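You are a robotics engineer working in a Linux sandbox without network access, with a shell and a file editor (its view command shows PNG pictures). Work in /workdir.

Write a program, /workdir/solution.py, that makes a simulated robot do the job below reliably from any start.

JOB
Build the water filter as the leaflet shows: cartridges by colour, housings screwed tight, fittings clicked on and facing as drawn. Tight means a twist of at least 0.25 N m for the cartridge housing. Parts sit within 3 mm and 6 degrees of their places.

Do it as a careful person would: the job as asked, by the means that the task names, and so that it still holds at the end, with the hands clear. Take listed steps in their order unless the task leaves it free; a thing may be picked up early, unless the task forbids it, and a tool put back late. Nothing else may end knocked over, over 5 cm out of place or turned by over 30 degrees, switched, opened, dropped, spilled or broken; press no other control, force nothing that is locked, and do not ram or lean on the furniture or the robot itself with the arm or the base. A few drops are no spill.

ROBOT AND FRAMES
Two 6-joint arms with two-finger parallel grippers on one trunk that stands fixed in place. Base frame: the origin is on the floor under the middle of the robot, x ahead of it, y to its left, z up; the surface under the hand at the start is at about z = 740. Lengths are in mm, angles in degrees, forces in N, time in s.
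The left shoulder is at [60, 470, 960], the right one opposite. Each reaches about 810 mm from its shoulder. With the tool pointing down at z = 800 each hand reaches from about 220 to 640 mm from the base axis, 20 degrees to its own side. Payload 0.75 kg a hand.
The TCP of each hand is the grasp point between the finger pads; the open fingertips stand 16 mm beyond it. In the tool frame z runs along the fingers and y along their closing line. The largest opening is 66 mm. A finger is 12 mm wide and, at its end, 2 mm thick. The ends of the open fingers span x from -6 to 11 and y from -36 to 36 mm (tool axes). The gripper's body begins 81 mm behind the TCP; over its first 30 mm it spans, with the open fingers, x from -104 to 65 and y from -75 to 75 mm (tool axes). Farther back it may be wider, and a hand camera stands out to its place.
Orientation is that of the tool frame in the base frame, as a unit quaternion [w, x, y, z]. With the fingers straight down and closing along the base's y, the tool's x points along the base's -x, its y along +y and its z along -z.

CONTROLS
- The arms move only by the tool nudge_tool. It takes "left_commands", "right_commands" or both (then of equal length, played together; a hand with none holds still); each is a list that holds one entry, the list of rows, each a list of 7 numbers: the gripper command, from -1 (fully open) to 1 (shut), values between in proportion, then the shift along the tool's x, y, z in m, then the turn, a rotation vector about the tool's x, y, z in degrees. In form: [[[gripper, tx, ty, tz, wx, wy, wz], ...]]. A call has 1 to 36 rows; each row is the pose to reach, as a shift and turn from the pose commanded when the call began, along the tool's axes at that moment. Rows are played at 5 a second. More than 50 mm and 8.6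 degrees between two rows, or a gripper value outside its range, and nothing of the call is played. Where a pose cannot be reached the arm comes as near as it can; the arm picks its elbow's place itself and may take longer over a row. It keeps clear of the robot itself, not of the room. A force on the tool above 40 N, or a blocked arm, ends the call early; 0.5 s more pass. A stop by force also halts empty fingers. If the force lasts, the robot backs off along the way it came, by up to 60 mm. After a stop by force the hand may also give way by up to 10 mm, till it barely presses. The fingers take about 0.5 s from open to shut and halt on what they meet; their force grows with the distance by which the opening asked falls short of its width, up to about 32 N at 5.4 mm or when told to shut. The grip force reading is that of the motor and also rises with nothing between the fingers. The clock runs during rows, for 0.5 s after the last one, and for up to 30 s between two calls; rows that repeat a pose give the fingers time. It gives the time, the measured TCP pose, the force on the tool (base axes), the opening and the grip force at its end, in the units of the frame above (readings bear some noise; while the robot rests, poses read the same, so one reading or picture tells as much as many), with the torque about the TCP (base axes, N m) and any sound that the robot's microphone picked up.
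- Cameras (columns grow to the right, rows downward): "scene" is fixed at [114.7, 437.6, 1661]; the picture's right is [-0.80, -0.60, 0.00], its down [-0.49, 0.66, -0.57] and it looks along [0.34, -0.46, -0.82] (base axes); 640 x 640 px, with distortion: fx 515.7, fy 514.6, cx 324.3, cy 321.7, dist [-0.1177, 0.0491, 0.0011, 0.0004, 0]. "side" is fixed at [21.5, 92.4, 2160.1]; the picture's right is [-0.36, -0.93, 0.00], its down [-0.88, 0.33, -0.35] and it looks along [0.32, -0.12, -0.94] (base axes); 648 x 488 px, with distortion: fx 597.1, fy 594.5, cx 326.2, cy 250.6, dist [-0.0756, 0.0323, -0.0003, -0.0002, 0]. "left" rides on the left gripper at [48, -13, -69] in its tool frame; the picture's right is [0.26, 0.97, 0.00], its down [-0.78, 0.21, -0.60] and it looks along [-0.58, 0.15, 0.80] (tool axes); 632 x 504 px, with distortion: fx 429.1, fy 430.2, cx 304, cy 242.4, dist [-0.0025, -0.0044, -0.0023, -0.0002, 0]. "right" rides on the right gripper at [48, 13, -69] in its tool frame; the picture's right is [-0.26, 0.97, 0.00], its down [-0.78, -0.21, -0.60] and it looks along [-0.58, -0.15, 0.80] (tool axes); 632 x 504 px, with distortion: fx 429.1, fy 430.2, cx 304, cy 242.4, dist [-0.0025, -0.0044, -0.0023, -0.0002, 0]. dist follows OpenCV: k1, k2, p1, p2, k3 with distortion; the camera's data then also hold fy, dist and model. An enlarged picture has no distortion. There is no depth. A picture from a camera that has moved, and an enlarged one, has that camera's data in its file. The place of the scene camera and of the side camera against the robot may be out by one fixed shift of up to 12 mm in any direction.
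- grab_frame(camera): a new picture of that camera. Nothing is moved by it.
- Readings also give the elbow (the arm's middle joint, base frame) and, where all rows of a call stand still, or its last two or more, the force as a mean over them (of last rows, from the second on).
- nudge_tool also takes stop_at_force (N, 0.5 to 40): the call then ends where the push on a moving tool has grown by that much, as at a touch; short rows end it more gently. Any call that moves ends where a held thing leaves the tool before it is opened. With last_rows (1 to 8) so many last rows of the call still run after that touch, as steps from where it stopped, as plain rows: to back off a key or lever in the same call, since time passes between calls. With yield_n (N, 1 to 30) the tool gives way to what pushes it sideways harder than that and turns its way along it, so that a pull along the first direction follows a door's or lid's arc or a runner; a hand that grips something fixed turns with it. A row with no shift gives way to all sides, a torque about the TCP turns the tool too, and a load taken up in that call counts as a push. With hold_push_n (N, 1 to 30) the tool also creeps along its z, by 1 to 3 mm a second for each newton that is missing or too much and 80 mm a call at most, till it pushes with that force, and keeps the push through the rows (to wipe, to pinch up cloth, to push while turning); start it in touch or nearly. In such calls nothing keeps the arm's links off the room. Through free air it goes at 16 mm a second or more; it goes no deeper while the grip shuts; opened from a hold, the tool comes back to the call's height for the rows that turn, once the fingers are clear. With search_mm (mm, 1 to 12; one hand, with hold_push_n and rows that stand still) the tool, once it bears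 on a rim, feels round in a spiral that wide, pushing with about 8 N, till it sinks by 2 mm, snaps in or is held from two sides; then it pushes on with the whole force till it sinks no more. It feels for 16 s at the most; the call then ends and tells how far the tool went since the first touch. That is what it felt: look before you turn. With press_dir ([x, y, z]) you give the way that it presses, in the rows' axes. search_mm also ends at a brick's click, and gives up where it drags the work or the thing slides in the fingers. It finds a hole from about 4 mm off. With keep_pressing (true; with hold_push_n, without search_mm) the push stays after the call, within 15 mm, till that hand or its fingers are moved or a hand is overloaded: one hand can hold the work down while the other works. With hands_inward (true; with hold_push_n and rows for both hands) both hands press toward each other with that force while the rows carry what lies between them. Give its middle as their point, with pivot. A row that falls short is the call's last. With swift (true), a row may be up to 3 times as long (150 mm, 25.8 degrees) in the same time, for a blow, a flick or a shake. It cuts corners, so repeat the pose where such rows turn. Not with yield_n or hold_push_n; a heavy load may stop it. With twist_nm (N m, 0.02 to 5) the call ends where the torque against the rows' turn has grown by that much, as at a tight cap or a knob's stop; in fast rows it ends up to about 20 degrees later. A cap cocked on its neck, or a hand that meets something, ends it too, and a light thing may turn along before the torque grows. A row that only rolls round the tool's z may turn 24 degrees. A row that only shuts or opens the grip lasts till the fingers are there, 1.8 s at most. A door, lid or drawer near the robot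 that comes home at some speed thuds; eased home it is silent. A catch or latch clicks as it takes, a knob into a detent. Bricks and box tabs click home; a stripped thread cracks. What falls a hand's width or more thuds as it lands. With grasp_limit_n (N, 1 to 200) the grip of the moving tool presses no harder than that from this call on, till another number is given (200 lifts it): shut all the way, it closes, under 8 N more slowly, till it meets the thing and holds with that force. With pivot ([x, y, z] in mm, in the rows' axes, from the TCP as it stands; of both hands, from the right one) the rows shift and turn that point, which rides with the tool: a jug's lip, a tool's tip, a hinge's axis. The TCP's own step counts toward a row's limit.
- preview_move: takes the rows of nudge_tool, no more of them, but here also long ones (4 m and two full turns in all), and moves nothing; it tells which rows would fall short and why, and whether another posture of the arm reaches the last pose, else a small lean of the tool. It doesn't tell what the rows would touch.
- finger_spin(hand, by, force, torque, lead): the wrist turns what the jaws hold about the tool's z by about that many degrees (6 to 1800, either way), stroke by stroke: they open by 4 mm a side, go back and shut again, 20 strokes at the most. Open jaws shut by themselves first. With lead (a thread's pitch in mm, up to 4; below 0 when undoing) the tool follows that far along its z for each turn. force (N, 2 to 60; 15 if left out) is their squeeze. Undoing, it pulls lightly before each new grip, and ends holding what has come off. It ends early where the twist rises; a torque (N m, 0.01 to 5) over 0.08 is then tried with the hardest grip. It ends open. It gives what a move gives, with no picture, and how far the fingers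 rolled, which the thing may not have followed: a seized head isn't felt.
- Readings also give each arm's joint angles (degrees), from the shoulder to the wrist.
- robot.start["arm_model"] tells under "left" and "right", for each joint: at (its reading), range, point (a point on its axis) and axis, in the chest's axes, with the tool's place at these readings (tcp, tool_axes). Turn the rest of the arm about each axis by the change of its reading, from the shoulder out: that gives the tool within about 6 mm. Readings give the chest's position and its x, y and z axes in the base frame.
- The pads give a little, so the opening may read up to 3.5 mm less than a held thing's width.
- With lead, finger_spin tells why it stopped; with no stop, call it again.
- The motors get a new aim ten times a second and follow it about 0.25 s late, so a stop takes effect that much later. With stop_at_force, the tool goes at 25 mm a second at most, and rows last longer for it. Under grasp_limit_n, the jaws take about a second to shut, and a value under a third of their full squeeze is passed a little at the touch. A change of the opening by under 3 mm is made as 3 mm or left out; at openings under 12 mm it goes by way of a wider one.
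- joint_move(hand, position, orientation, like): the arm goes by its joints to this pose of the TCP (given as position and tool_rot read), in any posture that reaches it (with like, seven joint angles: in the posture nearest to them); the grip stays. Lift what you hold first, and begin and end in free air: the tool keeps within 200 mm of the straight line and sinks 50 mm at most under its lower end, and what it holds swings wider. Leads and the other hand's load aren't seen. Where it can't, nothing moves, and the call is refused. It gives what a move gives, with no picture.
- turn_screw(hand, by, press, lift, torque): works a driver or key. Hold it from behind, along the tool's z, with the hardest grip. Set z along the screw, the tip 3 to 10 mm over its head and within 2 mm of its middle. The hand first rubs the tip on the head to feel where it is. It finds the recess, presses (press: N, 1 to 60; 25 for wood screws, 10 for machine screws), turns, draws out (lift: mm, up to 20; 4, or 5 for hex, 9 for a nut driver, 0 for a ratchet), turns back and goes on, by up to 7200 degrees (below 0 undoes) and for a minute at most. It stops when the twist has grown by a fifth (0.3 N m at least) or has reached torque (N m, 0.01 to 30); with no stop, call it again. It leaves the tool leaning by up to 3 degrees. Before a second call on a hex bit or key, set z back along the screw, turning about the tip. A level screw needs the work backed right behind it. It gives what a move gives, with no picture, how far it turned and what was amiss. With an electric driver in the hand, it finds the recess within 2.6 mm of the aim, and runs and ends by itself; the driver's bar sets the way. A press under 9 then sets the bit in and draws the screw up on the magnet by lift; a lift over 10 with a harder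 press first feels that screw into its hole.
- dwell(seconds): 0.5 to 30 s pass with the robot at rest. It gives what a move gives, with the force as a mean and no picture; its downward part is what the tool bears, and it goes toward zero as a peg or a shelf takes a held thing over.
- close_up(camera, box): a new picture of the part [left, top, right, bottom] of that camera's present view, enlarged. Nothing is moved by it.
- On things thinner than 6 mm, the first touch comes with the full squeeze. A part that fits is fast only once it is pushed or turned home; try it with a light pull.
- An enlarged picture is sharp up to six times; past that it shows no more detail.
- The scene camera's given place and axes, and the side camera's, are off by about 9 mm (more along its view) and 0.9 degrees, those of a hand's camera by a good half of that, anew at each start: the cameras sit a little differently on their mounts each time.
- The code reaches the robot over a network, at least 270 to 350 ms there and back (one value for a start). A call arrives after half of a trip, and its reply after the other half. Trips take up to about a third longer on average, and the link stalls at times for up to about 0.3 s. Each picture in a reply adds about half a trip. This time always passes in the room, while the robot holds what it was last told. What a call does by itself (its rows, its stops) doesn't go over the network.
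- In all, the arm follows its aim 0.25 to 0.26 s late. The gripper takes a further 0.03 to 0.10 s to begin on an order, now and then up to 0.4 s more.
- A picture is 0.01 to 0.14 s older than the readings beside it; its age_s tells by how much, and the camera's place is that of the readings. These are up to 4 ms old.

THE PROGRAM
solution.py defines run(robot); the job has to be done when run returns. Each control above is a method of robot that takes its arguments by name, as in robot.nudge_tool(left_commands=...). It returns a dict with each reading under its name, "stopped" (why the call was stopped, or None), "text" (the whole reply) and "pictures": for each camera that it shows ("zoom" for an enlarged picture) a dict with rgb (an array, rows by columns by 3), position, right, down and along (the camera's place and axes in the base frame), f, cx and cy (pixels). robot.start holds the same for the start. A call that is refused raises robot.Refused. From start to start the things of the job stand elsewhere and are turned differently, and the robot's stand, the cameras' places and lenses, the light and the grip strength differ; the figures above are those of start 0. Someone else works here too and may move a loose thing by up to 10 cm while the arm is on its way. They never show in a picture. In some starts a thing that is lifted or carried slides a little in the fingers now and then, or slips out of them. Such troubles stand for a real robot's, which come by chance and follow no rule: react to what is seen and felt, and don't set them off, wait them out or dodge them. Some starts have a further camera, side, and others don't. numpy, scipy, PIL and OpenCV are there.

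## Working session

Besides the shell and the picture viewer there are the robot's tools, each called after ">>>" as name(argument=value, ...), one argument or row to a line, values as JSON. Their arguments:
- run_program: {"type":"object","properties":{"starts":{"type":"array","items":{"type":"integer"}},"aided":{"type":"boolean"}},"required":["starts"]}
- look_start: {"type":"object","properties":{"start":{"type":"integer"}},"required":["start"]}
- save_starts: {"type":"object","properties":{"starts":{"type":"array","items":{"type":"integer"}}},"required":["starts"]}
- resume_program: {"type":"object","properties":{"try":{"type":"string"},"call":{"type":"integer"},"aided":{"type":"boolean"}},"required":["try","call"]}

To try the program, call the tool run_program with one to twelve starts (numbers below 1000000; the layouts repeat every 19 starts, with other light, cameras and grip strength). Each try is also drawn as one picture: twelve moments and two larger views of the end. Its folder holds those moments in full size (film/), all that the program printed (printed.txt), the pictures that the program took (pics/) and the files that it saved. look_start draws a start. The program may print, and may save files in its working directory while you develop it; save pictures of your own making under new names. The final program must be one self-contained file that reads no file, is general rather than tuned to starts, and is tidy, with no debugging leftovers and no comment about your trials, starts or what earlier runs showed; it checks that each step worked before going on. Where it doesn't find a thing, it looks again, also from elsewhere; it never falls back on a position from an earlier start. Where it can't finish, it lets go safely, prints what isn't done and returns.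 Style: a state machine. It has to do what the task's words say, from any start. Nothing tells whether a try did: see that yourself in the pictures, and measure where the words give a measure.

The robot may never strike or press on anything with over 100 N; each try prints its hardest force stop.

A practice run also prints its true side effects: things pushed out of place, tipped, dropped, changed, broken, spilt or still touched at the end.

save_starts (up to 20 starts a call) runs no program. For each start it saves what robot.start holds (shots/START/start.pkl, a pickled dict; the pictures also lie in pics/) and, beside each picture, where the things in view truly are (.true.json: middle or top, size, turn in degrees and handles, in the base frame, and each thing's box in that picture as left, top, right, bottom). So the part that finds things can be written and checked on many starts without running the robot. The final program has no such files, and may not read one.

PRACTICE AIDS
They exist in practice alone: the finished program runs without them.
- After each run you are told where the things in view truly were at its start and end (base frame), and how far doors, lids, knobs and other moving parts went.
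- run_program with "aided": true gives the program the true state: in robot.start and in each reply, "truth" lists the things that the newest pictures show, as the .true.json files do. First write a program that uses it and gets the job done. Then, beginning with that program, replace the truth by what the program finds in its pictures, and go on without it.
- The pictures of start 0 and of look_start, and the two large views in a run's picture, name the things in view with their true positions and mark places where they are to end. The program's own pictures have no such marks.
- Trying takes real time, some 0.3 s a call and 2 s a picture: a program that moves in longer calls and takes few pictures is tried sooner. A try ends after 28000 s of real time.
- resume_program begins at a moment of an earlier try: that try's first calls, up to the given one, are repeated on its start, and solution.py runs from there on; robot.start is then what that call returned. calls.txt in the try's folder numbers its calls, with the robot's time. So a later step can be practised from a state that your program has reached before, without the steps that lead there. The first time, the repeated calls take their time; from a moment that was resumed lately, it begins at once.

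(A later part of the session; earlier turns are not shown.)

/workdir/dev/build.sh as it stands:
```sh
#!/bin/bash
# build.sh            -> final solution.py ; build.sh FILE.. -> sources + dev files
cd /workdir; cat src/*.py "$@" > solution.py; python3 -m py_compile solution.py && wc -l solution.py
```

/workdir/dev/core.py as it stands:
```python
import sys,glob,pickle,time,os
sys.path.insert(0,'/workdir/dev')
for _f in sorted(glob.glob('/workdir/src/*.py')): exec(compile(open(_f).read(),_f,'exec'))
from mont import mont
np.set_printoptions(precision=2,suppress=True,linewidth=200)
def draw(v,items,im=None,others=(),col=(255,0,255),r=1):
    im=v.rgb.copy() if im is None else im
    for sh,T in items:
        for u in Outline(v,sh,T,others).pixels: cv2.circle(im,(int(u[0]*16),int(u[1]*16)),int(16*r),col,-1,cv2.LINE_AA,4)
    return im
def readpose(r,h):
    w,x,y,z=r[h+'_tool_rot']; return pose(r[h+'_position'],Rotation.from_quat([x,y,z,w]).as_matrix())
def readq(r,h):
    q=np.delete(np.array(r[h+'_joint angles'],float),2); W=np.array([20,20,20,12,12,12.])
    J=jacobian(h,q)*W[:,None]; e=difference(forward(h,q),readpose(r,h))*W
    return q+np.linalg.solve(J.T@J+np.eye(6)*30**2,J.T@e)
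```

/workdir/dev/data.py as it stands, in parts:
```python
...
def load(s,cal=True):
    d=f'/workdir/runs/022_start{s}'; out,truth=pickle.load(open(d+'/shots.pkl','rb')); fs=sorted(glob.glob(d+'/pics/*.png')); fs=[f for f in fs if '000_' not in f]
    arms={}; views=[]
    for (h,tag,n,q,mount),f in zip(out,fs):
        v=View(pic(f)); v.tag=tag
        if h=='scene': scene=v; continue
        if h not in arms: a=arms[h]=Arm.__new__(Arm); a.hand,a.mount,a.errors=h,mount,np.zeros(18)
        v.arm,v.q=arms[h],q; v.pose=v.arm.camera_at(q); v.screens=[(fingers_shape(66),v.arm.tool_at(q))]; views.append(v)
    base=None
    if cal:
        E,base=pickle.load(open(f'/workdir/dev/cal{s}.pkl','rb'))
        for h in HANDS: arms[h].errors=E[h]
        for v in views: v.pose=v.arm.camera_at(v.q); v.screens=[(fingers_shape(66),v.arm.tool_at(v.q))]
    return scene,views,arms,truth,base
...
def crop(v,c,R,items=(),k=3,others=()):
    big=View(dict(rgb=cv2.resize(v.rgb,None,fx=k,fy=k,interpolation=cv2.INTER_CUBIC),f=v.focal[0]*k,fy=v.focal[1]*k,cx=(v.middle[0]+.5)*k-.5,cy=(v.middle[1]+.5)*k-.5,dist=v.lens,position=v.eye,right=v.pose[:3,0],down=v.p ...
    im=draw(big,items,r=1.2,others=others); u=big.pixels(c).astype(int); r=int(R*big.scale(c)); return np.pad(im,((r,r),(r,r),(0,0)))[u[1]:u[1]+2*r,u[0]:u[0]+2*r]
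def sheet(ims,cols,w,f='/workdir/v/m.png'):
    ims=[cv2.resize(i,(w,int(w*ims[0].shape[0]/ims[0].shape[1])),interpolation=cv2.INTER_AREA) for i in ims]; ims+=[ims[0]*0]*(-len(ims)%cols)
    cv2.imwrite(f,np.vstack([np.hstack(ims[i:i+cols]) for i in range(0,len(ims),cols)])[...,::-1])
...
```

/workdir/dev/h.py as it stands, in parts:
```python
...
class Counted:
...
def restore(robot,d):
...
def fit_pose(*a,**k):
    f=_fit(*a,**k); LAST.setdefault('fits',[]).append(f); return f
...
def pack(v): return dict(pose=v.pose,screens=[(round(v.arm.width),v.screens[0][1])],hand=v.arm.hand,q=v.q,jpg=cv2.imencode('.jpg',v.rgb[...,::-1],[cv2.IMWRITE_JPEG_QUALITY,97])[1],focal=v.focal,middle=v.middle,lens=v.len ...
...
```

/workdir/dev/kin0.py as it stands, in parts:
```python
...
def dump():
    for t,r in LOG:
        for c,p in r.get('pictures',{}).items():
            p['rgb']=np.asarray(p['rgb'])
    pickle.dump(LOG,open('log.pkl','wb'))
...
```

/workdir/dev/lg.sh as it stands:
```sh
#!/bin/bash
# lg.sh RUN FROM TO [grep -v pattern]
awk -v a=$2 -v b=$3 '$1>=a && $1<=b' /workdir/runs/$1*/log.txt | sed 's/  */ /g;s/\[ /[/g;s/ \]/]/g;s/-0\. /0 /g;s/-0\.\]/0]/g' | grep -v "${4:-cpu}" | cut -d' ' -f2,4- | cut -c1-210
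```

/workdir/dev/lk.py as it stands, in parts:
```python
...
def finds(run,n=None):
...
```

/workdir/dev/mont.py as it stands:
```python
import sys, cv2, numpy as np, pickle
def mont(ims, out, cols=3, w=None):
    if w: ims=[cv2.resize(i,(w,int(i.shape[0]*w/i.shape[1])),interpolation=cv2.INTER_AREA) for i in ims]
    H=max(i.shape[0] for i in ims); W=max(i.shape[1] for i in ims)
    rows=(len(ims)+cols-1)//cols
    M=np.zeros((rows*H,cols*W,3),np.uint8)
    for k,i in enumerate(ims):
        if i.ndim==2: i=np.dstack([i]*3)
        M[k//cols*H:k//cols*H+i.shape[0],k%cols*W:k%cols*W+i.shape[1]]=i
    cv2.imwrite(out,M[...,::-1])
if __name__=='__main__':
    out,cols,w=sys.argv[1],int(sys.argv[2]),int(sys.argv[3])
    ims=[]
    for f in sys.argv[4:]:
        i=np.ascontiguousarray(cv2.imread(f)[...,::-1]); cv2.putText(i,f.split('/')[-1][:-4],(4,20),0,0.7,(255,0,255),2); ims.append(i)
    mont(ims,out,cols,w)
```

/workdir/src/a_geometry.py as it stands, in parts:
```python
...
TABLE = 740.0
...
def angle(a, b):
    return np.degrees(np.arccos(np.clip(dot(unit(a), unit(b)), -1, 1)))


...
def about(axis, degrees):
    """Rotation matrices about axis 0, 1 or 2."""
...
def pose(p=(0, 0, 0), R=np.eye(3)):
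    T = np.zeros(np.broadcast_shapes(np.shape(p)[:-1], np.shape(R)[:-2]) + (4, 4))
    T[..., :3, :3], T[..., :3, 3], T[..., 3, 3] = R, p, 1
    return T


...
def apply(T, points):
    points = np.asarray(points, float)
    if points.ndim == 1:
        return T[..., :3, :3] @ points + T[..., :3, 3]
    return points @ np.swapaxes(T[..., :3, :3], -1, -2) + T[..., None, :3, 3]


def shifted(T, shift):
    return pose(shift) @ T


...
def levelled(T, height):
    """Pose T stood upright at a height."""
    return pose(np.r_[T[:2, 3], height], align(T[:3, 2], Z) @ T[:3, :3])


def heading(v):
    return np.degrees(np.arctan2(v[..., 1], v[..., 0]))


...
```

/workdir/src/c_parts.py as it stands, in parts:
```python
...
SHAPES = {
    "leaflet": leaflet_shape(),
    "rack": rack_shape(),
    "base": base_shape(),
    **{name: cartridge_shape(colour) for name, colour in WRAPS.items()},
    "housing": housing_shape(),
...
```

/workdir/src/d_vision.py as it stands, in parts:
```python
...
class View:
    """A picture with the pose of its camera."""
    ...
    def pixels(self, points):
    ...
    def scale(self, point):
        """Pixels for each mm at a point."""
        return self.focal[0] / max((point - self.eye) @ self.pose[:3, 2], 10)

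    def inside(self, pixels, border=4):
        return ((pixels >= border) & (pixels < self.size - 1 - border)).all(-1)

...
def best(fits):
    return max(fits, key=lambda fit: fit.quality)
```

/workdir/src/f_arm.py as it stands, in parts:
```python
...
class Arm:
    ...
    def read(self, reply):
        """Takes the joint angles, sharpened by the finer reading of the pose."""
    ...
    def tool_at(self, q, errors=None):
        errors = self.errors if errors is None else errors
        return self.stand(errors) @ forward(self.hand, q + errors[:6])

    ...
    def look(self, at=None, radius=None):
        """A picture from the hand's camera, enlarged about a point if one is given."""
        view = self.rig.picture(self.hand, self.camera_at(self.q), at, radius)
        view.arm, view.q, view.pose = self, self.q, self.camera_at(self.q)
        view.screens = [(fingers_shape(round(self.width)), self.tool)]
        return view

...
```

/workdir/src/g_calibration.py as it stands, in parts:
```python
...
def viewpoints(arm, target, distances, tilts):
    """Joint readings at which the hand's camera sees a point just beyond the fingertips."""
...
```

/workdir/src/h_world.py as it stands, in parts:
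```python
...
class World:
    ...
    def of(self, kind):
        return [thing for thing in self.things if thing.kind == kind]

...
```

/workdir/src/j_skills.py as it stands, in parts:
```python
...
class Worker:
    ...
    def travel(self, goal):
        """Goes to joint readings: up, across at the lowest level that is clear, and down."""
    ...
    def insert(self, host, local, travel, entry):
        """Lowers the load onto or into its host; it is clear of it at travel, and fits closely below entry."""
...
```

View /workdir/v/a.png

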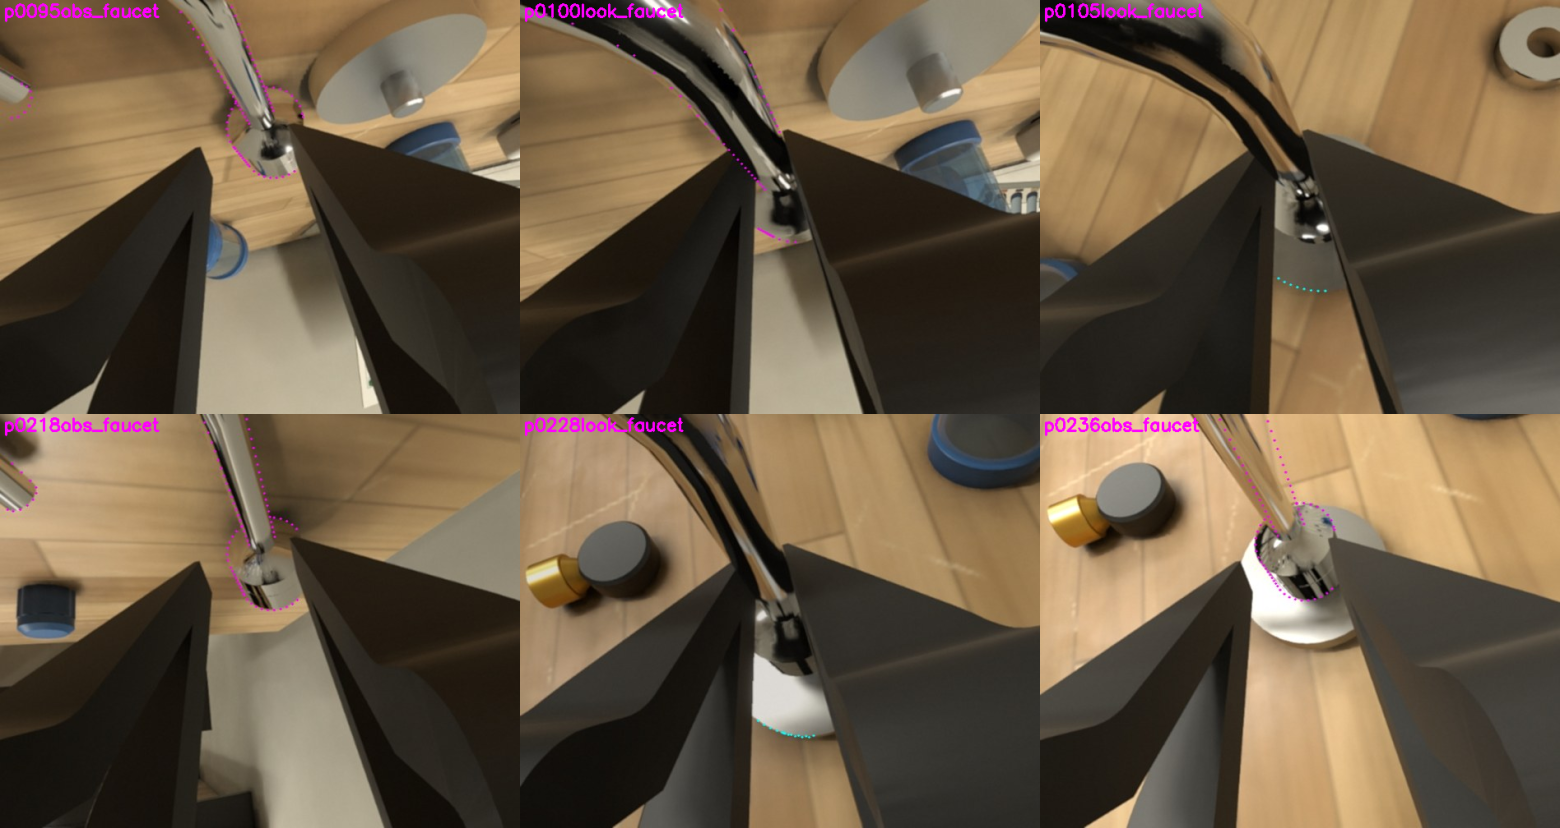

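```bash
cd /workdir; cat dev/data.py | head -40; cat > /tmp/a.py <<'E'
import sys; sys.path.insert(0,'/workdir/dev')
from lk import *
V=[]
for n in (253,317,417):
    v,W,a=finds('038_start37',n); V+=v
st=W.of('stand')[0].pose; print(st[:3,3])
c=st[:3,3]+Z*60
sel=[v for v in V if v.inside(v.pixels(c),70) and v.scale(c)>1.0]
print(len(V),len(sel))
ims=[]
for i,v in enumerate(sel):
    u=v.pixels(c); r=int(95*v.scale(c)); M=np.array([[400/(2*r),0,200-u[0]*200/r],[0,400/(2*r),200-u[1]*200/r]])
    im=cv2.warpAffine(v.rgb,M,(400,400),flags=cv2.INTER_CUBIC); cv2.putText(im,str(i),(5,20),0,.7,(255,0,255),2); ims.append(im)
ims=ims[:12]+[np.zeros_like(ims[0])]*(12-len(ims[:12]))
cv2.imwrite('/workdir/v/a.png',np.vstack([np.hstack(ims[k:k+4]) for k in (0,4,8)])[...,::-1])
E
python3 /tmp/a.py
```

```text
from core import *
import json
DS=[32,33,34,35,36,37,38,43,46,47]
def pic(f): return dict(json.load(open(f[:-3]+'json')),rgb=cv2.imread(f)[...,::-1])
def load(s,cal=True):
    d=f'/workdir/runs/022_start{s}'; out,truth=pickle.load(open(d+'/shots.pkl','rb')); fs=sorted(glob.glob(d+'/pics/*.png')); fs=[f for f in fs if '000_' not in f]
    arms={}; views=[]
    for (h,tag,n,q,mount),f in zip(out,fs):
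        v=View(pic(f)); v.tag=tag
        if h=='scene': scene=v; continue
        if h not in arms: a=arms[h]=Arm.__new__(Arm); a.hand,a.mount,a.errors=h,mount,np.zeros(18)
        v.arm,v.q=arms[h],q; v.pose=v.arm.camera_at(q); v.screens=[(fingers_shape(66),v.arm.tool_at(q))]; views.append(v)
    base=None
    if cal:
        E,base=pickle.load(open(f'/workdir/dev/cal{s}.pkl','rb'))
        for h in HANDS: arms[h].errors=E[h]
        for v in views: v.pose=v.arm.camera_at(v.q); v.screens=[(fingers_shape(66),v.arm.tool_at(v.q))]
    return scene,views,arms,truth,base
def truebase(tr): t=tr[0]; return pose([*t['centre'][:2],TABLE],about(2,t['yaw']))
def crop(v,c,R,items=(),k=3,others=()):
    big=View(dict(rgb=cv2.resize(v.rgb,None,fx=k,fy=k,interpolation=cv2.INTER_CUBIC),f=v.focal[0]*k,fy=v.focal[1]*k,cx=(v.middle[0]+.5)*k-.5,cy=(v.middle[1]+.5)*k-.5,dist=v.lens,position=v.eye,right=v.pose[:3,0],down=v.pose[:3,1],along=v.pose[:3,2])); big.screens=v.screens
    im=draw(big,items,r=1.2,others=others); u=big.pixels(c).astype(int); r=int(R*big.scale(c)); return np.pad(im,((r,r),(r,r),(0,0)))[u[1]:u[1]+2*r,u[0]:u[0]+2*r]
def sheet(ims,cols,w,f='/workdir/v/m.png'):
    ims=[cv2.resize(i,(w,int(w*ims[0].shape[0]/ims[0].shape[1])),interpolation=cv2.INTER_AREA) for i in ims]; ims+=[ims[0]*0]*(-len(ims)%cols)
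    cv2.imwrite(f,np.vstack([np.hstack(ims[i:i+cols]) for i in range(0,len(ims),cols)])[...,::-1])
def seeing(views,c): return sorted([v for v in views if v.inside(v.pixels(c),30) and not v.hidden(c[None],[])[0]],key=lambda v:-v.scale(c))
[ 425.49 -345.51  740.71]
74 17
```

View /workdir/v/a.png

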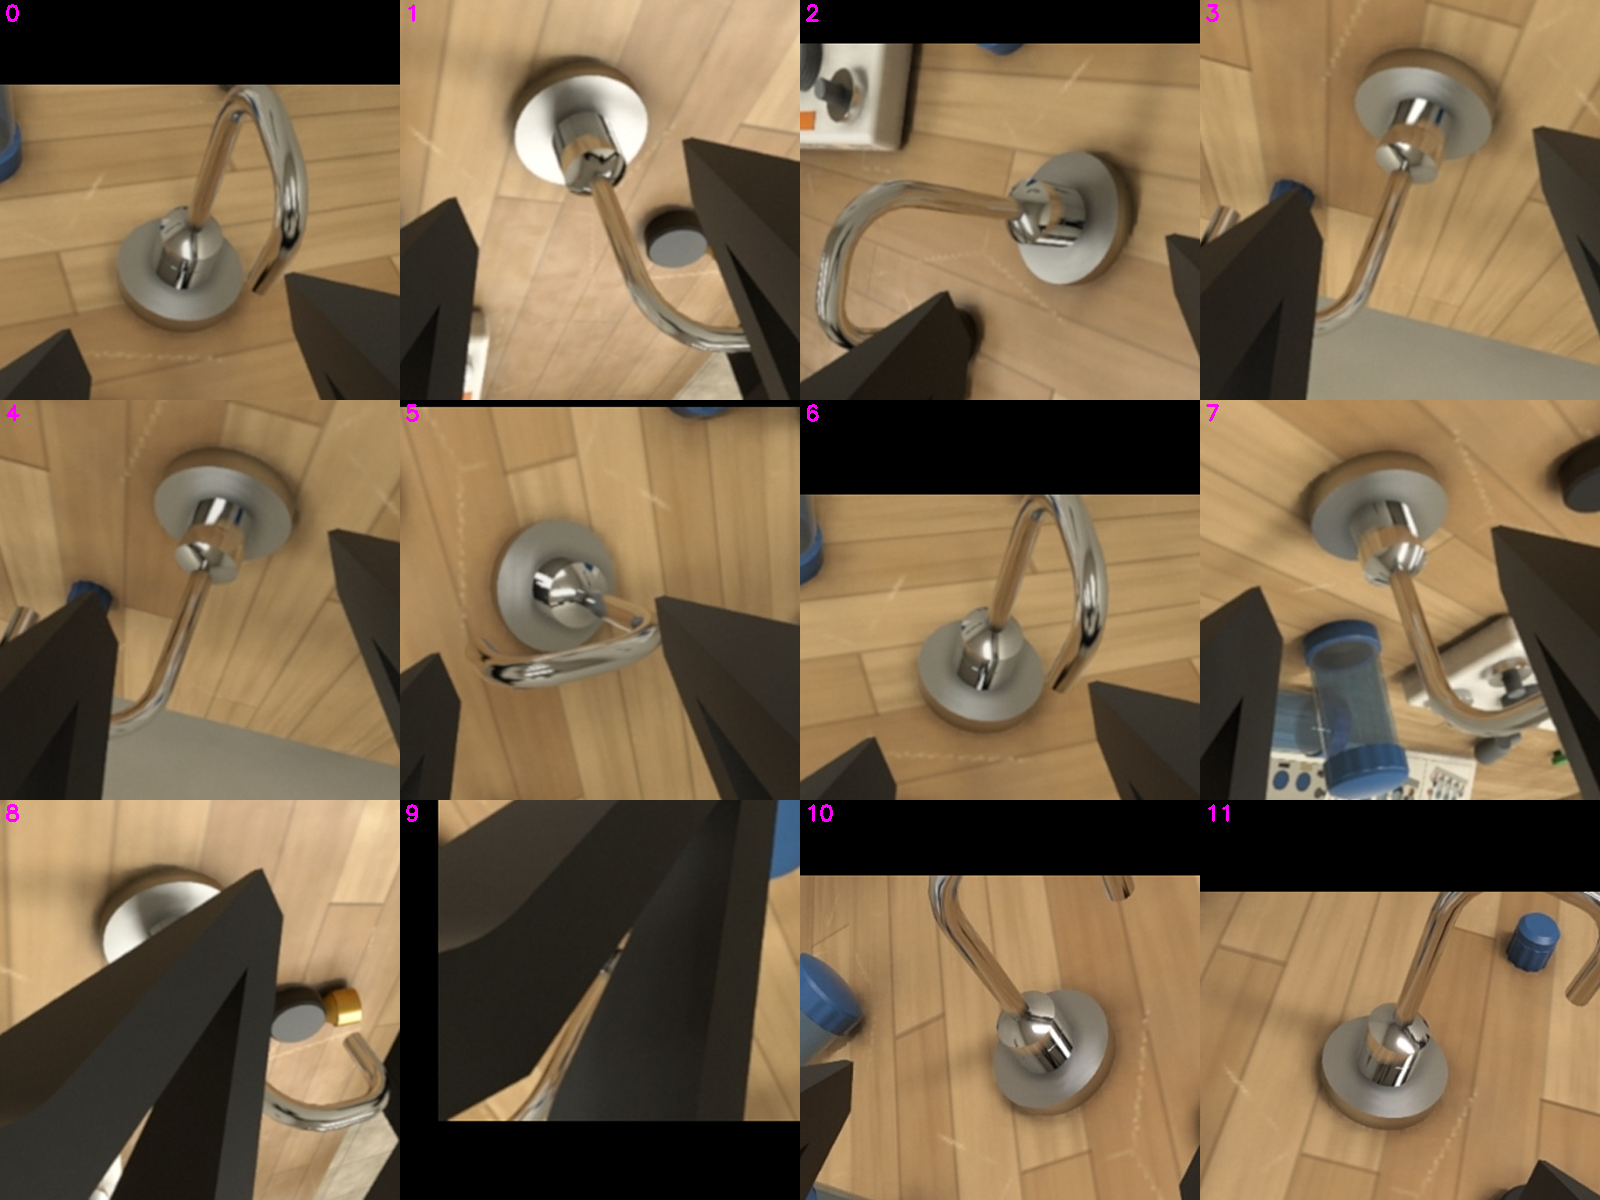

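```bash
cd /workdir; cat src/b_shapes.py | grep -v '^$' | sed -n 1,215p
```

```text
# ---------------------------------------------------------------- colours
# A tint is log(red / green), log(blue / green) and log brightness, all against the wood of the table.
# A colour is a band between two tints: its ends, its half width and its range of brightness.
WOOD = np.array([0.21, -0.33, 4.9])
TINTS = {
    "any": (0, 0, 0, 0.1, 9, -9, 9),
    "pale": (-0.15, 0.16, 0, -0.04, 0.1, -0.7, 9),
    "wood": (-0.07, 0.07, 0.04, -0.09, 0.09, -0.7, 0.5),
    "dark": (0, 0, 0, 0.1, 9, -9, -0.5),
    "red": (0.5, 0.22, 1.6, 0.25, 0.27, -9, 9),
    "green": (-0.48, -0.02, -0.6, -0.5, 0.22, -9, 9),
    "blue": (-0.38, 0.52, -1.0, 1.0, 0.16, -9, 9),
    "yellow": (-0.12, -0.33, 0.08, -1.3, 0.16, -0.9, 9),
    "brass": (0.0, -0.3, 0.15, -1.0, 0.17, -9, 9),
    "orange": (0.25, -0.35, 0.45, -1.0, 0.17, -9, 9),
    "white": (-0.23, 0.33, -0.15, 0.22, 0.1, 0.1, 9),
    "grey": (-0.23, 0.33, -0.16, 0.25, 0.1, -1.3, 0.25),
    "black": (-0.2, 0.3, 0.0, 0.03, 0.13, -9, -0.5),
    "glass": (-0.2, 0.26, -0.5, 0.6, 0.1, -1.2, 0.3),
    "chrome": (-0.22, 0.32, -0.09, 0.14, 0.08, -1.3, 9),
}
COLOURS = list(TINTS)
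BANDS = np.array(list(TINTS.values()), np.float32)
def tint(rgb):
    red, green, blue = np.moveaxis(np.log(rgb + np.float32(6)), -1, 0)
    return np.stack([red - green, blue - green, (red + green + blue) / 3], -1)
def likeness(tints, colour):
    """How well tints match a colour, given by its number: from 0 to 1."""
    u0, v0, u1, v1, width, low, high = np.moveaxis(BANDS[colour], -1, 0)
    u, v, level = tints[..., 0] - u0, tints[..., 1] - v0, tints[..., 2]
    du, dv = u1 - u0, v1 - v0
    t = np.clip((u * du + v * dv) / (du * du + dv * dv), 0, 1)
    off = ((u - t * du) ** 2 + (v - t * dv) ** 2) / width ** 2
    return np.clip(np.minimum(level - low, high - level) * 4 + 0.5, 0, 1) / (1 + off ** 3)
# ---------------------------------------------------------------- shapes
class Cylinder:
    """A solid or hollow cylinder along the z of its frame."""
    def __init__(self, frame, radius, low, high, bore=0.0):
        self.into = inverse(frame @ pose(Z * (low + high) / 2))
        self.radius, self.half, self.bore = radius, (high - low) / 2, bore
        self.points = self.surface(9.0)
    def distance(self, points):
        p = apply(self.into, points)
        out = np.hypot(p[..., 0], p[..., 1])
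        a, b = np.maximum(out - self.radius, self.bore - out if self.bore else -99), abs(p[..., 2]) - self.half
        return np.hypot(np.maximum(a, 0), np.maximum(b, 0)) + np.minimum(np.maximum(a, b), 0)
    def crossing(self, points, eye, grow):
        """At which share of the way from each point to the eye the solid ends; 0 if it is not in the way."""
        p = apply(self.into, points)
        d = apply(self.into, eye) - p + 1e-7
        a, b = dot(d[:, :2], d[:, :2]), dot(p[:, :2], d[:, :2])
        square = b * b - a * (dot(p[:, :2], p[:, :2]) - (self.radius + grow) ** 2)
        root = np.sqrt(np.maximum(square, 0))
        ends = (np.array([[-1], [1]]) * (self.half + grow) - p[:, 2]) / d[:, 2]
        enter = np.maximum(np.maximum((-b - root) / a, ends.min(0)), 0)
        leave = np.minimum(np.minimum((-b + root) / a, ends.max(0)), 1)
        hit = (square > 0) & (enter < leave)
        if self.bore:
            widest = np.maximum(*(norm(p[:, :2] + d[:, :2] * t[:, None]) for t in (enter, leave)))
            hit &= widest > self.bore - grow
        return leave * hit
    def surface(self, spacing, depth=0.0):
        count = max(6, int(2 * np.pi * self.radius / spacing))
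        ring = about(2, np.arange(count) * 360 / count)[..., 0] * (self.radius - depth)
        half = max(self.half - depth / 2, 0)
        points = [ring + Z * z for z in np.linspace(-half, half, int(2 * half / spacing) + 2)]
        if not self.bore:
            points += [ring[::2] * 0.55 + Z * z for z in (-half, half)]
        return apply(inverse(self.into), np.vstack(points))
class Hull:
    """The convex hull of some corners."""
    def __init__(self, corners):
        self.corners = np.array(corners, float)
        self.planes = np.unique(ConvexHull(self.corners).equations.round(5), axis=0)
        self.points = self.surface(9.0)
    @classmethod
    def box(cls, xs, ys, zs):
        return cls([(x, y, z) for x in xs for y in ys for z in zs])
    def distance(self, points):
        return (points @ self.planes[:, :3].T + self.planes[:, 3]).max(-1)
    def crossing(self, points, eye, grow):
        height = points @ self.planes[:, :3].T + self.planes[:, 3] - grow
        rate = (eye - points) @ self.planes[:, :3].T + 1e-7
        enter = np.where(rate < 0, -height / rate, 0).max(1)
        leave = np.where(rate > 0, -height / rate, 1).min(1)
        return leave * (np.maximum(enter, 0) < np.minimum(leave, 1))
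    def surface(self, spacing):
        points = []
        for i, a in enumerate(self.corners):
            for b in self.corners[:i]:
                points.append(np.linspace(a, b, int(norm(a - b) / spacing) + 2))
        points = np.vstack(points)
        points = points[self.distance(points) > -0.5]
        order = np.argsort(norm(points[:, None] - self.corners).min(1), kind="stable")
        first = np.unique(np.floor(points[order] / spacing), axis=0, return_index=True)[1]
        return points[order][first]
class Shape:
    """A rigid thing: edges and coloured marks by which it is seen, and solids that hide and collide."""
    def __init__(self, spacing=3.0, solids=()):
        self.spacing = spacing
        self.solids, self._rims, self._limbs, self._marks = list(solids), [], [], []
    def _count(self, length, least):
        return max(least, int(length / self.spacing))
    def mark(self, points, colour):
        """Points on or just under the surface that show a colour."""
        self._marks.append(np.c_[points, np.full(len(points), COLOURS.index(colour))])
        return self
    def rim(self, points, along, faces, outward, colour, crease, convex=True):
        """Edge points between two faces; a crease shows even where it is no outline."""
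        columns = [points, along, *faces, outward, [COLOURS.index(colour), crease, convex]]
        self._rims.append(np.stack([np.broadcast_to(c, points.shape) for c in columns], 1))
    def limb(self, a, b, radii, colour, least=1, facing=np.zeros(3)):
        """The two outlines of a cone from a to b, where they face the given way."""
        length = norm(b - a)
        count = self._count(length, least)
        t = (np.arange(count)[:, None] + 0.5) / count
        slope = (radii[0] - radii[1]) / np.hypot(length, radii[0] - radii[1])
        for side in (1, -1):
            data = np.hstack([radii[0] + t * (radii[1] - radii[0]), t * 0 + slope, t * 0 + side])
            columns = [a + t * (b - a), unit(b - a), facing, data, [COLOURS.index(colour)] * 3]
            self._limbs.append(np.stack([np.broadcast_to(c, data.shape) for c in columns], 1))
    def lathe(self, profile, colour, frame=np.eye(4), creases=(), bore=0.0):
        """A turned body; the profile is (radius, height) from below, round the outside, to above."""
        profile = np.array(profile, float)
        steps = np.diff(profile, axis=0)
        normals = unit(np.c_[steps[:, 1], -steps[:, 0]])
        axis = frame[:3, 2]
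        for i, (radius, height) in enumerate(profile[1:-1], 1):
            count = self._count(2 * np.pi * round(radius), 14)
            out = about(2, 5 + np.arange(count) * 360 / count)[..., 0] @ frame[:3, :3].T
            faces = [out * n[0] + axis * n[1] for n in normals[i - 1:i + 1]]
            convex = steps[i - 1, 0] * steps[i, 1] > steps[i - 1, 1] * steps[i, 0]
            self.rim(apply(frame, Z * height) + out * radius, np.cross(axis, out), faces,
                     faces[0] + faces[1], colour, i in creases, convex)
        for a, b in zip(profile, profile[1:]):
            if b[1] - a[1] > 1.6:
                self.limb(apply(frame, Z * a[1]), apply(frame, Z * b[1]), (a[0], b[0]), colour)
                self.solids.append(Cylinder(frame, (a[0] + b[0]) / 2, a[1], b[1], bore))
                self.mark(self.solids[-1].surface(self.spacing * 2, 2.8), colour)
        return self
    def tube(self, path, radius, colour):
        path = np.array(path, float)
        for a, b in zip(path, path[1:]):
            self.limb(a, b, (radius, radius), colour)
            self.solids.append(Cylinder(pose(a, align(Z, b - a)), radius, 0, norm(b - a)))
            self.mark(np.linspace(a, b, int(norm(b - a) / 1.5)), colour)
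        return self
    def patch(self, corners, colour):
        """A flat marking, its corners anticlockwise."""
        corners = np.array(corners, float)
        up = unit(np.cross(corners[1] - corners[0], corners[2] - corners[1]))
        for a, b in zip(corners, np.roll(corners, -1, 0)):
            count = self._count(norm(b - a), 3)
            points = a + (np.arange(count)[:, None] + 1) / (count + 1) * (b - a)
            self.rim(points, unit(b - a), (up, up), np.cross(unit(b - a), up), colour, True)
            self.mark(points + 5 * np.cross(up, unit(b - a)), colour)
        return self
    def block(self, xs, ys, zs, colour):
        """A box with the four edges of its top."""
        corners = np.array([(xs[i], ys[j], zs[1]) for i, j in ((0, 0), (1, 0), (1, 1), (0, 1))], float)
        for a, b in zip(corners, np.roll(corners, -1, 0)):
            out = np.cross(unit(b - a), Z)
            points = np.linspace(a, b, self._count(norm(b - a), 3) + 2)[1:-1]
            self.rim(points, unit(b - a), (Z, out), Z + out, colour, True)
        self.solids.append(Hull.box(xs, ys, zs))
        return self
    def finish(self):
        self.rims = np.concatenate(self._rims or [np.zeros((0, 6, 3))]).transpose(1, 0, 2)
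        self.limbs = np.concatenate(self._limbs or [np.zeros((0, 5, 3))]).transpose(1, 0, 2)
        self.marks = np.concatenate(self._marks or [np.zeros((0, 4))])
        self.cloud = np.vstack([solid.points for solid in self.solids])
        self.centre = (self.cloud.min(0) + self.cloud.max(0)) / 2
        self.size = norm(self.cloud - self.centre).max()
        return self
    def distance(self, points):
        return np.min([solid.distance(points) for solid in self.solids], 0)
    def crossing(self, points, eye, grow):
        return np.max([solid.crossing(points, eye, grow) for solid in self.solids], 0)
    def hides(self, points, eye, grow):
        return self.crossing(points, eye, grow) > 0
    def edges(self, eye):
        """All edge samples: place, tangent, outward, colour, and whether the eye sees them."""
        points, along, first, second, outward, flags = self.rims
        front = [dot(eye - points, face) > 0 for face in (first, second)]
        shown = ((front[0] != front[1]) & (flags[:, 2] > 0)) | (front[0] & front[1] & (flags[:, 1] > 0))
        middle, axis, facing, data, colour = self.limbs
        radius, slope, side = data.T[..., None]
        level = dot(eye - middle, axis)[:, None]
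        toward = eye - middle - axis * level
        flat = np.sqrt(1 - slope ** 2)
        cosine = (radius - slope * level / flat) / (norm(toward)[:, None] + 1e-9)
        sine = np.sqrt(np.maximum(1 - cosine ** 2, 0))
        out = unit(toward) * cosine + np.cross(axis, unit(toward)) * sine * side
        points = np.vstack([points, middle + out * radius])
        shown = np.r_[shown, (sine[:, 0] > 0) & (dot(out, facing) >= 0)]
        shown[shown] = ~self.hides(points[shown], eye, -0.4)
        return (points, np.vstack([along, axis * flat - out * slope]),
                np.vstack([outward, out * flat + axis * slope]),
                np.r_[flags[:, 0], colour[:, 0]].astype(int), shown)
```

```bash
cd /workdir; cat > dev/fa.py <<'E'
import sys; sys.path.insert(0,'/workdir/dev')
from lk import *
from data import crop,sheet
V=[]
for n in (253,317,417):
    v,W,a=finds('038_start37',n); V+=v
st=W.of('stand')[0].pose
c=st[:3,3]+Z*60
sel=[v for v in V if v.inside(v.pixels(c),70) and v.scale(c)>1.0]
S=SHAPES['faucet']
E
cat > /tmp/a.py <<'E'
exec(open('/workdir/dev/fa.py').read())
fits=[fit_pose(sel,S,shifted(levelled(st,750.4),Z*dz)@pose(R=about(2,a)),np.full(6,.02),reach=8) for a in range(0,360,15) for dz in (0,)]
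f=best(fits); f=fit_pose(sel,S,f.pose,np.full(6,.002)); print(f.quality,f.pose[:3,3],f.pose[:3,2],heading(f.pose[:3,0]),angle(f.pose[:3,2],Z))
g=fit_pose(sel,SHAPES['stand'],st,np.full(6,.002),[(S,f.pose)]); print(g.quality,g.pose[:3,3],g.pose[:3,2])
pickle.dump((f.pose,g.pose),open('/tmp/fp.pkl','wb'))
c=apply(f.pose,[0,0,22.]); ims=[]
for i in (0,1,2,3,5,11): ims+=[crop(sel[i],c,36,[],6),crop(sel[i],c,36,[(S,f.pose)],6)]
sheet(ims,4,390)
E
python3 /tmp/a.py
```

```text
0.5511599656718938 [ 425.82 -345.    754.05] [-0.08 -0.    1.  ] 174.75716140999356 4.522196257522158
0.7148517007805123 [ 425.5  -344.82  741.39] [ 0.01 -0.    1.  ]
```

View /workdir/v/m.png

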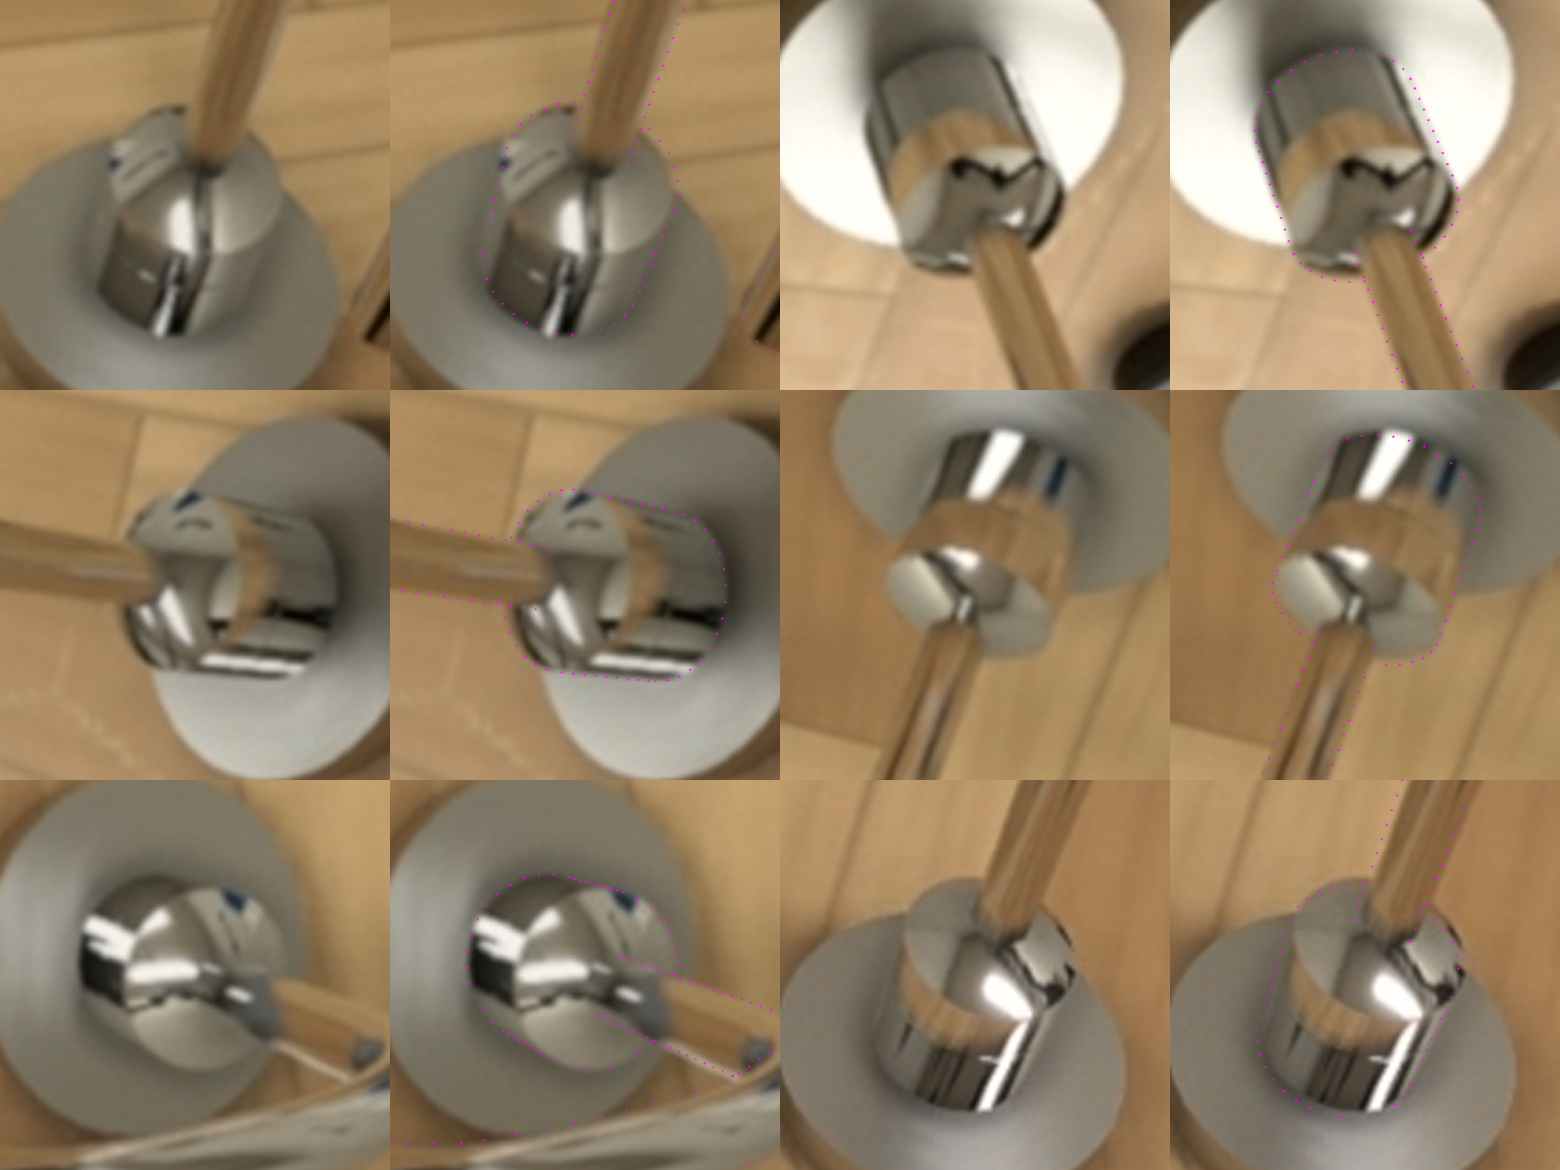

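```bash
cd /workdir; dev/lg.sh 038_start46 125 320 "cpu\|jaws\|bring\|host\|rel\|load" | awk '/lower/{last=$0; next} {if(last){print last; last=""}; print}' | head -50; dev/lg.sh 038_start46 125 320 | grep -B1 "load" | grep lower | cut -c1-100; cd runs/038_start46; ls *obs_faucet*; python3 ../../dev/mont.py /workdir/v/a.png 4 400 $(ls *obs_faucet*) $(ls *look_faucet* | sed -n '1p;3p;16p;18p;30p')
```

```text
125 check collar True q0.77 s0.71 [-0.1 0. 0.3 -1. 0 0.]
125 TRANSFER faucet right from [344. -304. 757.] tilt 100 lean 40 w 10.8 -> STAND [382. -314. 750.] tilt 0 lean 60 cost 8.9
128 observe faucet q0.63 s0.49 n11 [1.2 4.6 -0.5 -0.2 -7.1 0]
195 lower 1.8 F0.0 [2.2 -0.7 9.9 0.3 0.3 -0.4] F [-11.3 -3.8 26.1] w 9.7
197 MISHAP set_down the faucet does not go on
197 RECOVER
203 lower -3.0 F0.0 [0.9 -0.5 -0.4 -0.2 -0.1 -0.1] F [-3.9 1. 7.8] w 9.7
207 observe faucet q0.59 s0.35 n11 [-12. -3.7 -3.9 -6. -6.8 -3.7]
207 TRANSFER faucet right from [348. -536. 756.] tilt 99 lean 44 w 10.8 -> STAND [382. -314. 750.] tilt 0 lean 60 cost 9.4
210 observe faucet q0.61 s0.46 n11 [0.4 0.5 -3.2 2.7 1. 0.2]
273 lower 2.9 F0.0 [2.6 -0.2 10.3 0. -0.1 -0.5] F [-10.7 -0.5 24.2] w 9.7
275 MISHAP set_down the faucet does not go on
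275 RECOVER
281 lower -3.0 F0.0 [0.6 0.5 -0.5 -0.1 -0.4 0.5] F [-5. 4.2 10.] w 9.7
285 observe faucet q0.63 s0.37 n11 [-10.8 4. -4.1 -10.8 -3.9 -1.]
285 TRANSFER faucet right from [349. -528. 756.] tilt 100 lean 27 w 10.8 -> STAND [382. -314. 750.] tilt 0 lean 80 cost 12.9
288 observe faucet q0.58 s0.29 n11 [0.5 1.4 -5.7 6.8 1.4 0.8]
309 lower 13.3 F0.0 [2.5 0.5 18.3 0.5 -0.3 -0.4] F [-6.1 -0.2 11.1] w 9.7
310 !! stopped in row 6 (right hand): it sank and bears again, or is held from two sides; the commanded pose is now the measured one the right tool went since the first touch: [-8.3, 3.3, -15.9]
310 SEEK [-8.3 3.5 -15.6]
311 lower -2.0 F0.0 [-3. 2.9 2.2 0.8 0.1 0.6] F [-8.7 0.8 14.1] w 9.7
314 observe faucet q0.48 s0.16 n11 [-24.2 -36.9 -55.4 101. 7.7 -28.2]
314 TRANSFER faucet right from [339. -357. 763.] tilt 96 lean 36 w 10.8 -> SEAT [518. -155. 779.] tilt 0 lean 60 cost 2.3
317 observe faucet q0.22 s0.49 n5 [13.6 27.2 1.2 -2. -0.9 48.5]
317 MISHAP pick the faucet is not where it was
317 RECOVER
141 lower 7.1 F0.0 [3.9 2.1 14.6 0.6 -0.7 -0.1] F [-5.1 0.7 16.4] w 9.7
147 lower 1.5 F0.0 [3.2 0. 10.8 0.5 -0.2 0] F [-7. -2. 25.9] w 9.7
152 lower 3.1 F0.0 [1.8 0. 10.5 0.6 0.3 -0.2] F [-11.4 -1. 26.7] w 9.7
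158 lower 2.7 F0.0 [3.1 -0.1 10.7 0.6 -0.1 -0.3] F [-10. -1.5 27.] w 9.7
165 lower 2.4 F0.0 [2.3 0.3 10.1 0.6 0.2 -0.2] F [-9.6 -1.9 25.6] w 9.7
171 lower 2.6 F0.0 [1.4 -0.7 9.7 0.4 0.6 -0.2] F [-13. -2.6 27.1] w 9.7
177 lower 2.0 F0.0 [1.8 0.4 9.7 0.4 0.3 -0.2] F [-10.6 -3.2 25.1] w 9.7
184 lower 1.6 F0.0 [1.9 -0.7 10.3 0.3 -0.2 -0.1] F [-10.8 -1.2 27.9] w 9.7
189 lower 6.7 F0.0 [2.5 0.2 10.1 0.2 -0.3 -0.1] F [-6.6 -2.6 12.1] w 9.7
195 lower 1.8 F0.0 [2.2 -0.7 9.9 0.3 0.3 -0.4] F [-11.3 -3.8 26.1] w 9.7
222 lower 6.8 F0.0 [3.1 2.3 13.4 0.6 0. -0.1] F [-8.5 1.6 16.9] w 9.7
227 lower 7.8 F0.0 [1.3 1.5 13.5 0.4 0.1 -0.4] F [-7.2 -0.5 14.7] w 9.7
232 lower 6.6 F0.0 [0.1 0.1 10.9 0. 0.3 -0.2] F [-8. 2.5 14.8] w 9.7
238 lower 2.1 F0.0 [3.2 -0.5 10.6 0.1 -0.1 0] F [-11.3 -0.2 24.9] w 9.7
244 lower 2.4 F0.0 [1.5 -0.8 10.4 0. 0.6 -0.5] F [-12.5 -1.3 25.4] w 9.7
250 lower 7.0 F0.0 [0.7 0 10.3 -0.1 0.6 0] F [-8.3 1.4 12.2] w 9.7
255 lower 7.0 F0.0 [0.8 -1.1 10.2 -0.1 -0.1 -0.3] F [-6.5 1.9 9.9] w 9.7
261 lower 2.5 F0.0 [0.7 0. 10.4 0.1 0.4 -0.3] F [-12.3 1.1 23.5] w 9.7
267 lower 2.1 F0.0 [2.7 -0.4 10.3 0 0.3 -0.3] F [-10.7 -0.4 23.8] w 9.7
273 lower 2.9 F0.0 [2.6 -0.2 10.3 0. -0.1 -0.5] F [-10.7 -0.5 24.2] w 9.7
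300 lower 12.9 F0.0 [2.2 0.8 18.3 0.5 -0.2 -0.4] F [-6.8 0.3 14.1] w 9.7
304 lower 13.2 F0.0 [2.6 0.3 18.4 0.5 -0.6 -0.3] F [0.4 -2.3 10.1] w 9.7
p0128obs_faucet.jpg
p0207obs_faucet.jpg
p0210obs_faucet.jpg
p0285obs_faucet.jpg
p0288obs_faucet.jpg
p0314obs_faucet.jpg
p0317obs_faucet.jpg
```

View /workdir/v/a.png

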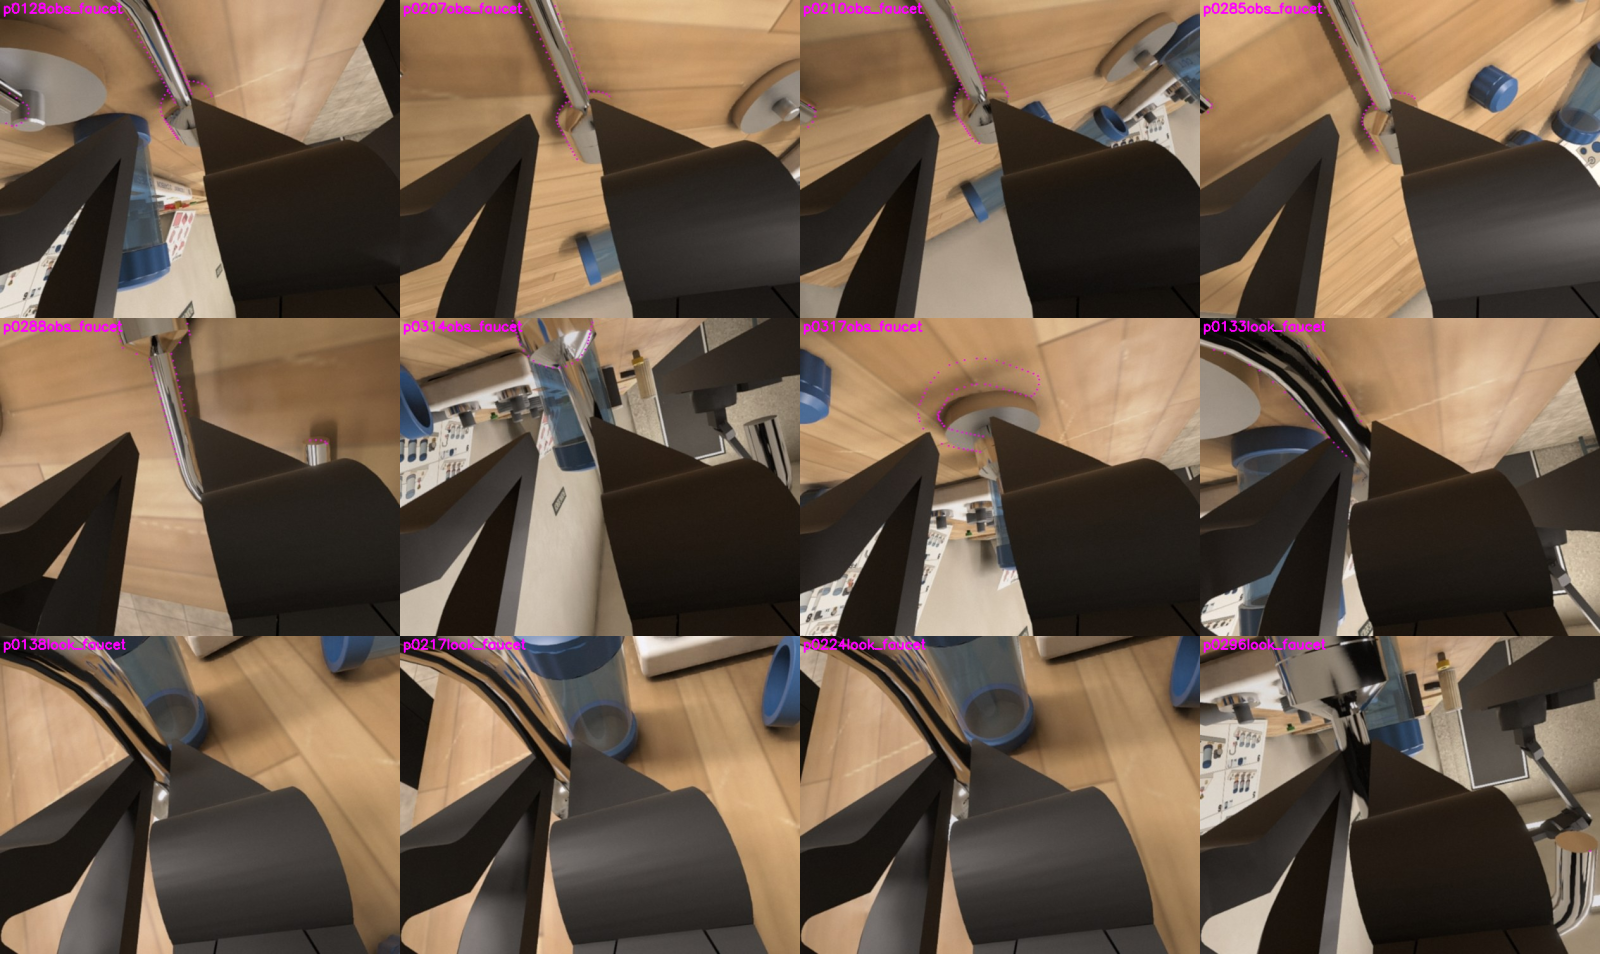

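```bash
cd /workdir; cat > dev/p1.py <<'E'

def run(robot):
    robot=Counted(robot)
    job=restore(robot,pickle.load(open('/workdir/runs/038_start46/c0125.pkl','rb'))); w=job.worker; W=job.world; DEV['worker']=w
    L,R=w.arms
    for a in w.arms: a.read(robot.start)
    st=W.of('stand')[0].pose[:3,3]; c=st+Z*55; out=[]
    for cam in ('scene','side'):
        try: p=robot.grab_frame(camera=cam)['pictures'][cam]
        except Exception as e: continue
        v=View(p); u=v.pixels(c); r=55; b=[int(u[0]-r),int(u[1]-r*v.size[1]/v.size[0]),int(u[0]+r),int(u[1]+r*v.size[1]/v.size[0])]
        z=robot.close_up(camera=cam,box=b)['pictures']['zoom']; cv2.imwrite(cam+'.png',z['rgb'][...,::-1])
    w.arm=L
    q=viewpoints(L,c,[330,400,470,540],[50,60,70]); t=L.tool_at(q); ok=(t[:,2,3]>TABLE+150)&(abs(t[:,2,1])<.4)&(t[:,2,0]>0); q=q[ok]; t=t[ok]
    for k,i in enumerate((t[:,0,3].argmin(),t[:,0,3].argmax())):
        w.travel(q[i]); v=L.look(c,85); cv2.imwrite(f'left{k}.png',v.rgb[...,::-1]); out.append((pack(v),R.tool))
    pickle.dump(out,open('out.pkl','wb'))
E
echo '{}' > dev/cfg.json; dev/build.sh dev/h.py dev/p1.py; sed -n '145,150p' runs/038_start46/calls.txt | cut -c1-150; dev/lg.sh 038_start46 144 148 "cpu\|jaws"
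```

```text
2426 solution.py
145 350.0 s nudge_tool
146 351.4 s nudge_tool
147 353.0 s nudge_tool
148 354.7 s nudge_tool
149 355.0 s grab_frame
150 356.6 s nudge_tool
144 bring [0. 0. 17.8] miss [1.2 -0.5 0.2 0.1 -0.1 0.] n 1
145 lower 12.5 F0.0 [1.7 0.6 13.2 0. -0.1 0.] F [-4.4 0.9 2.5] w 9.7
146 lower 7.0 F0.0 [1.9 0.5 9.9 0.1 -0.1 0.2] F [-4.9 2. 10.3] w 9.7
147 lower 1.5 F0.0 [3.2 0. 10.8 0.5 -0.2 0] F [-7. -2. 25.9] w 9.7
```

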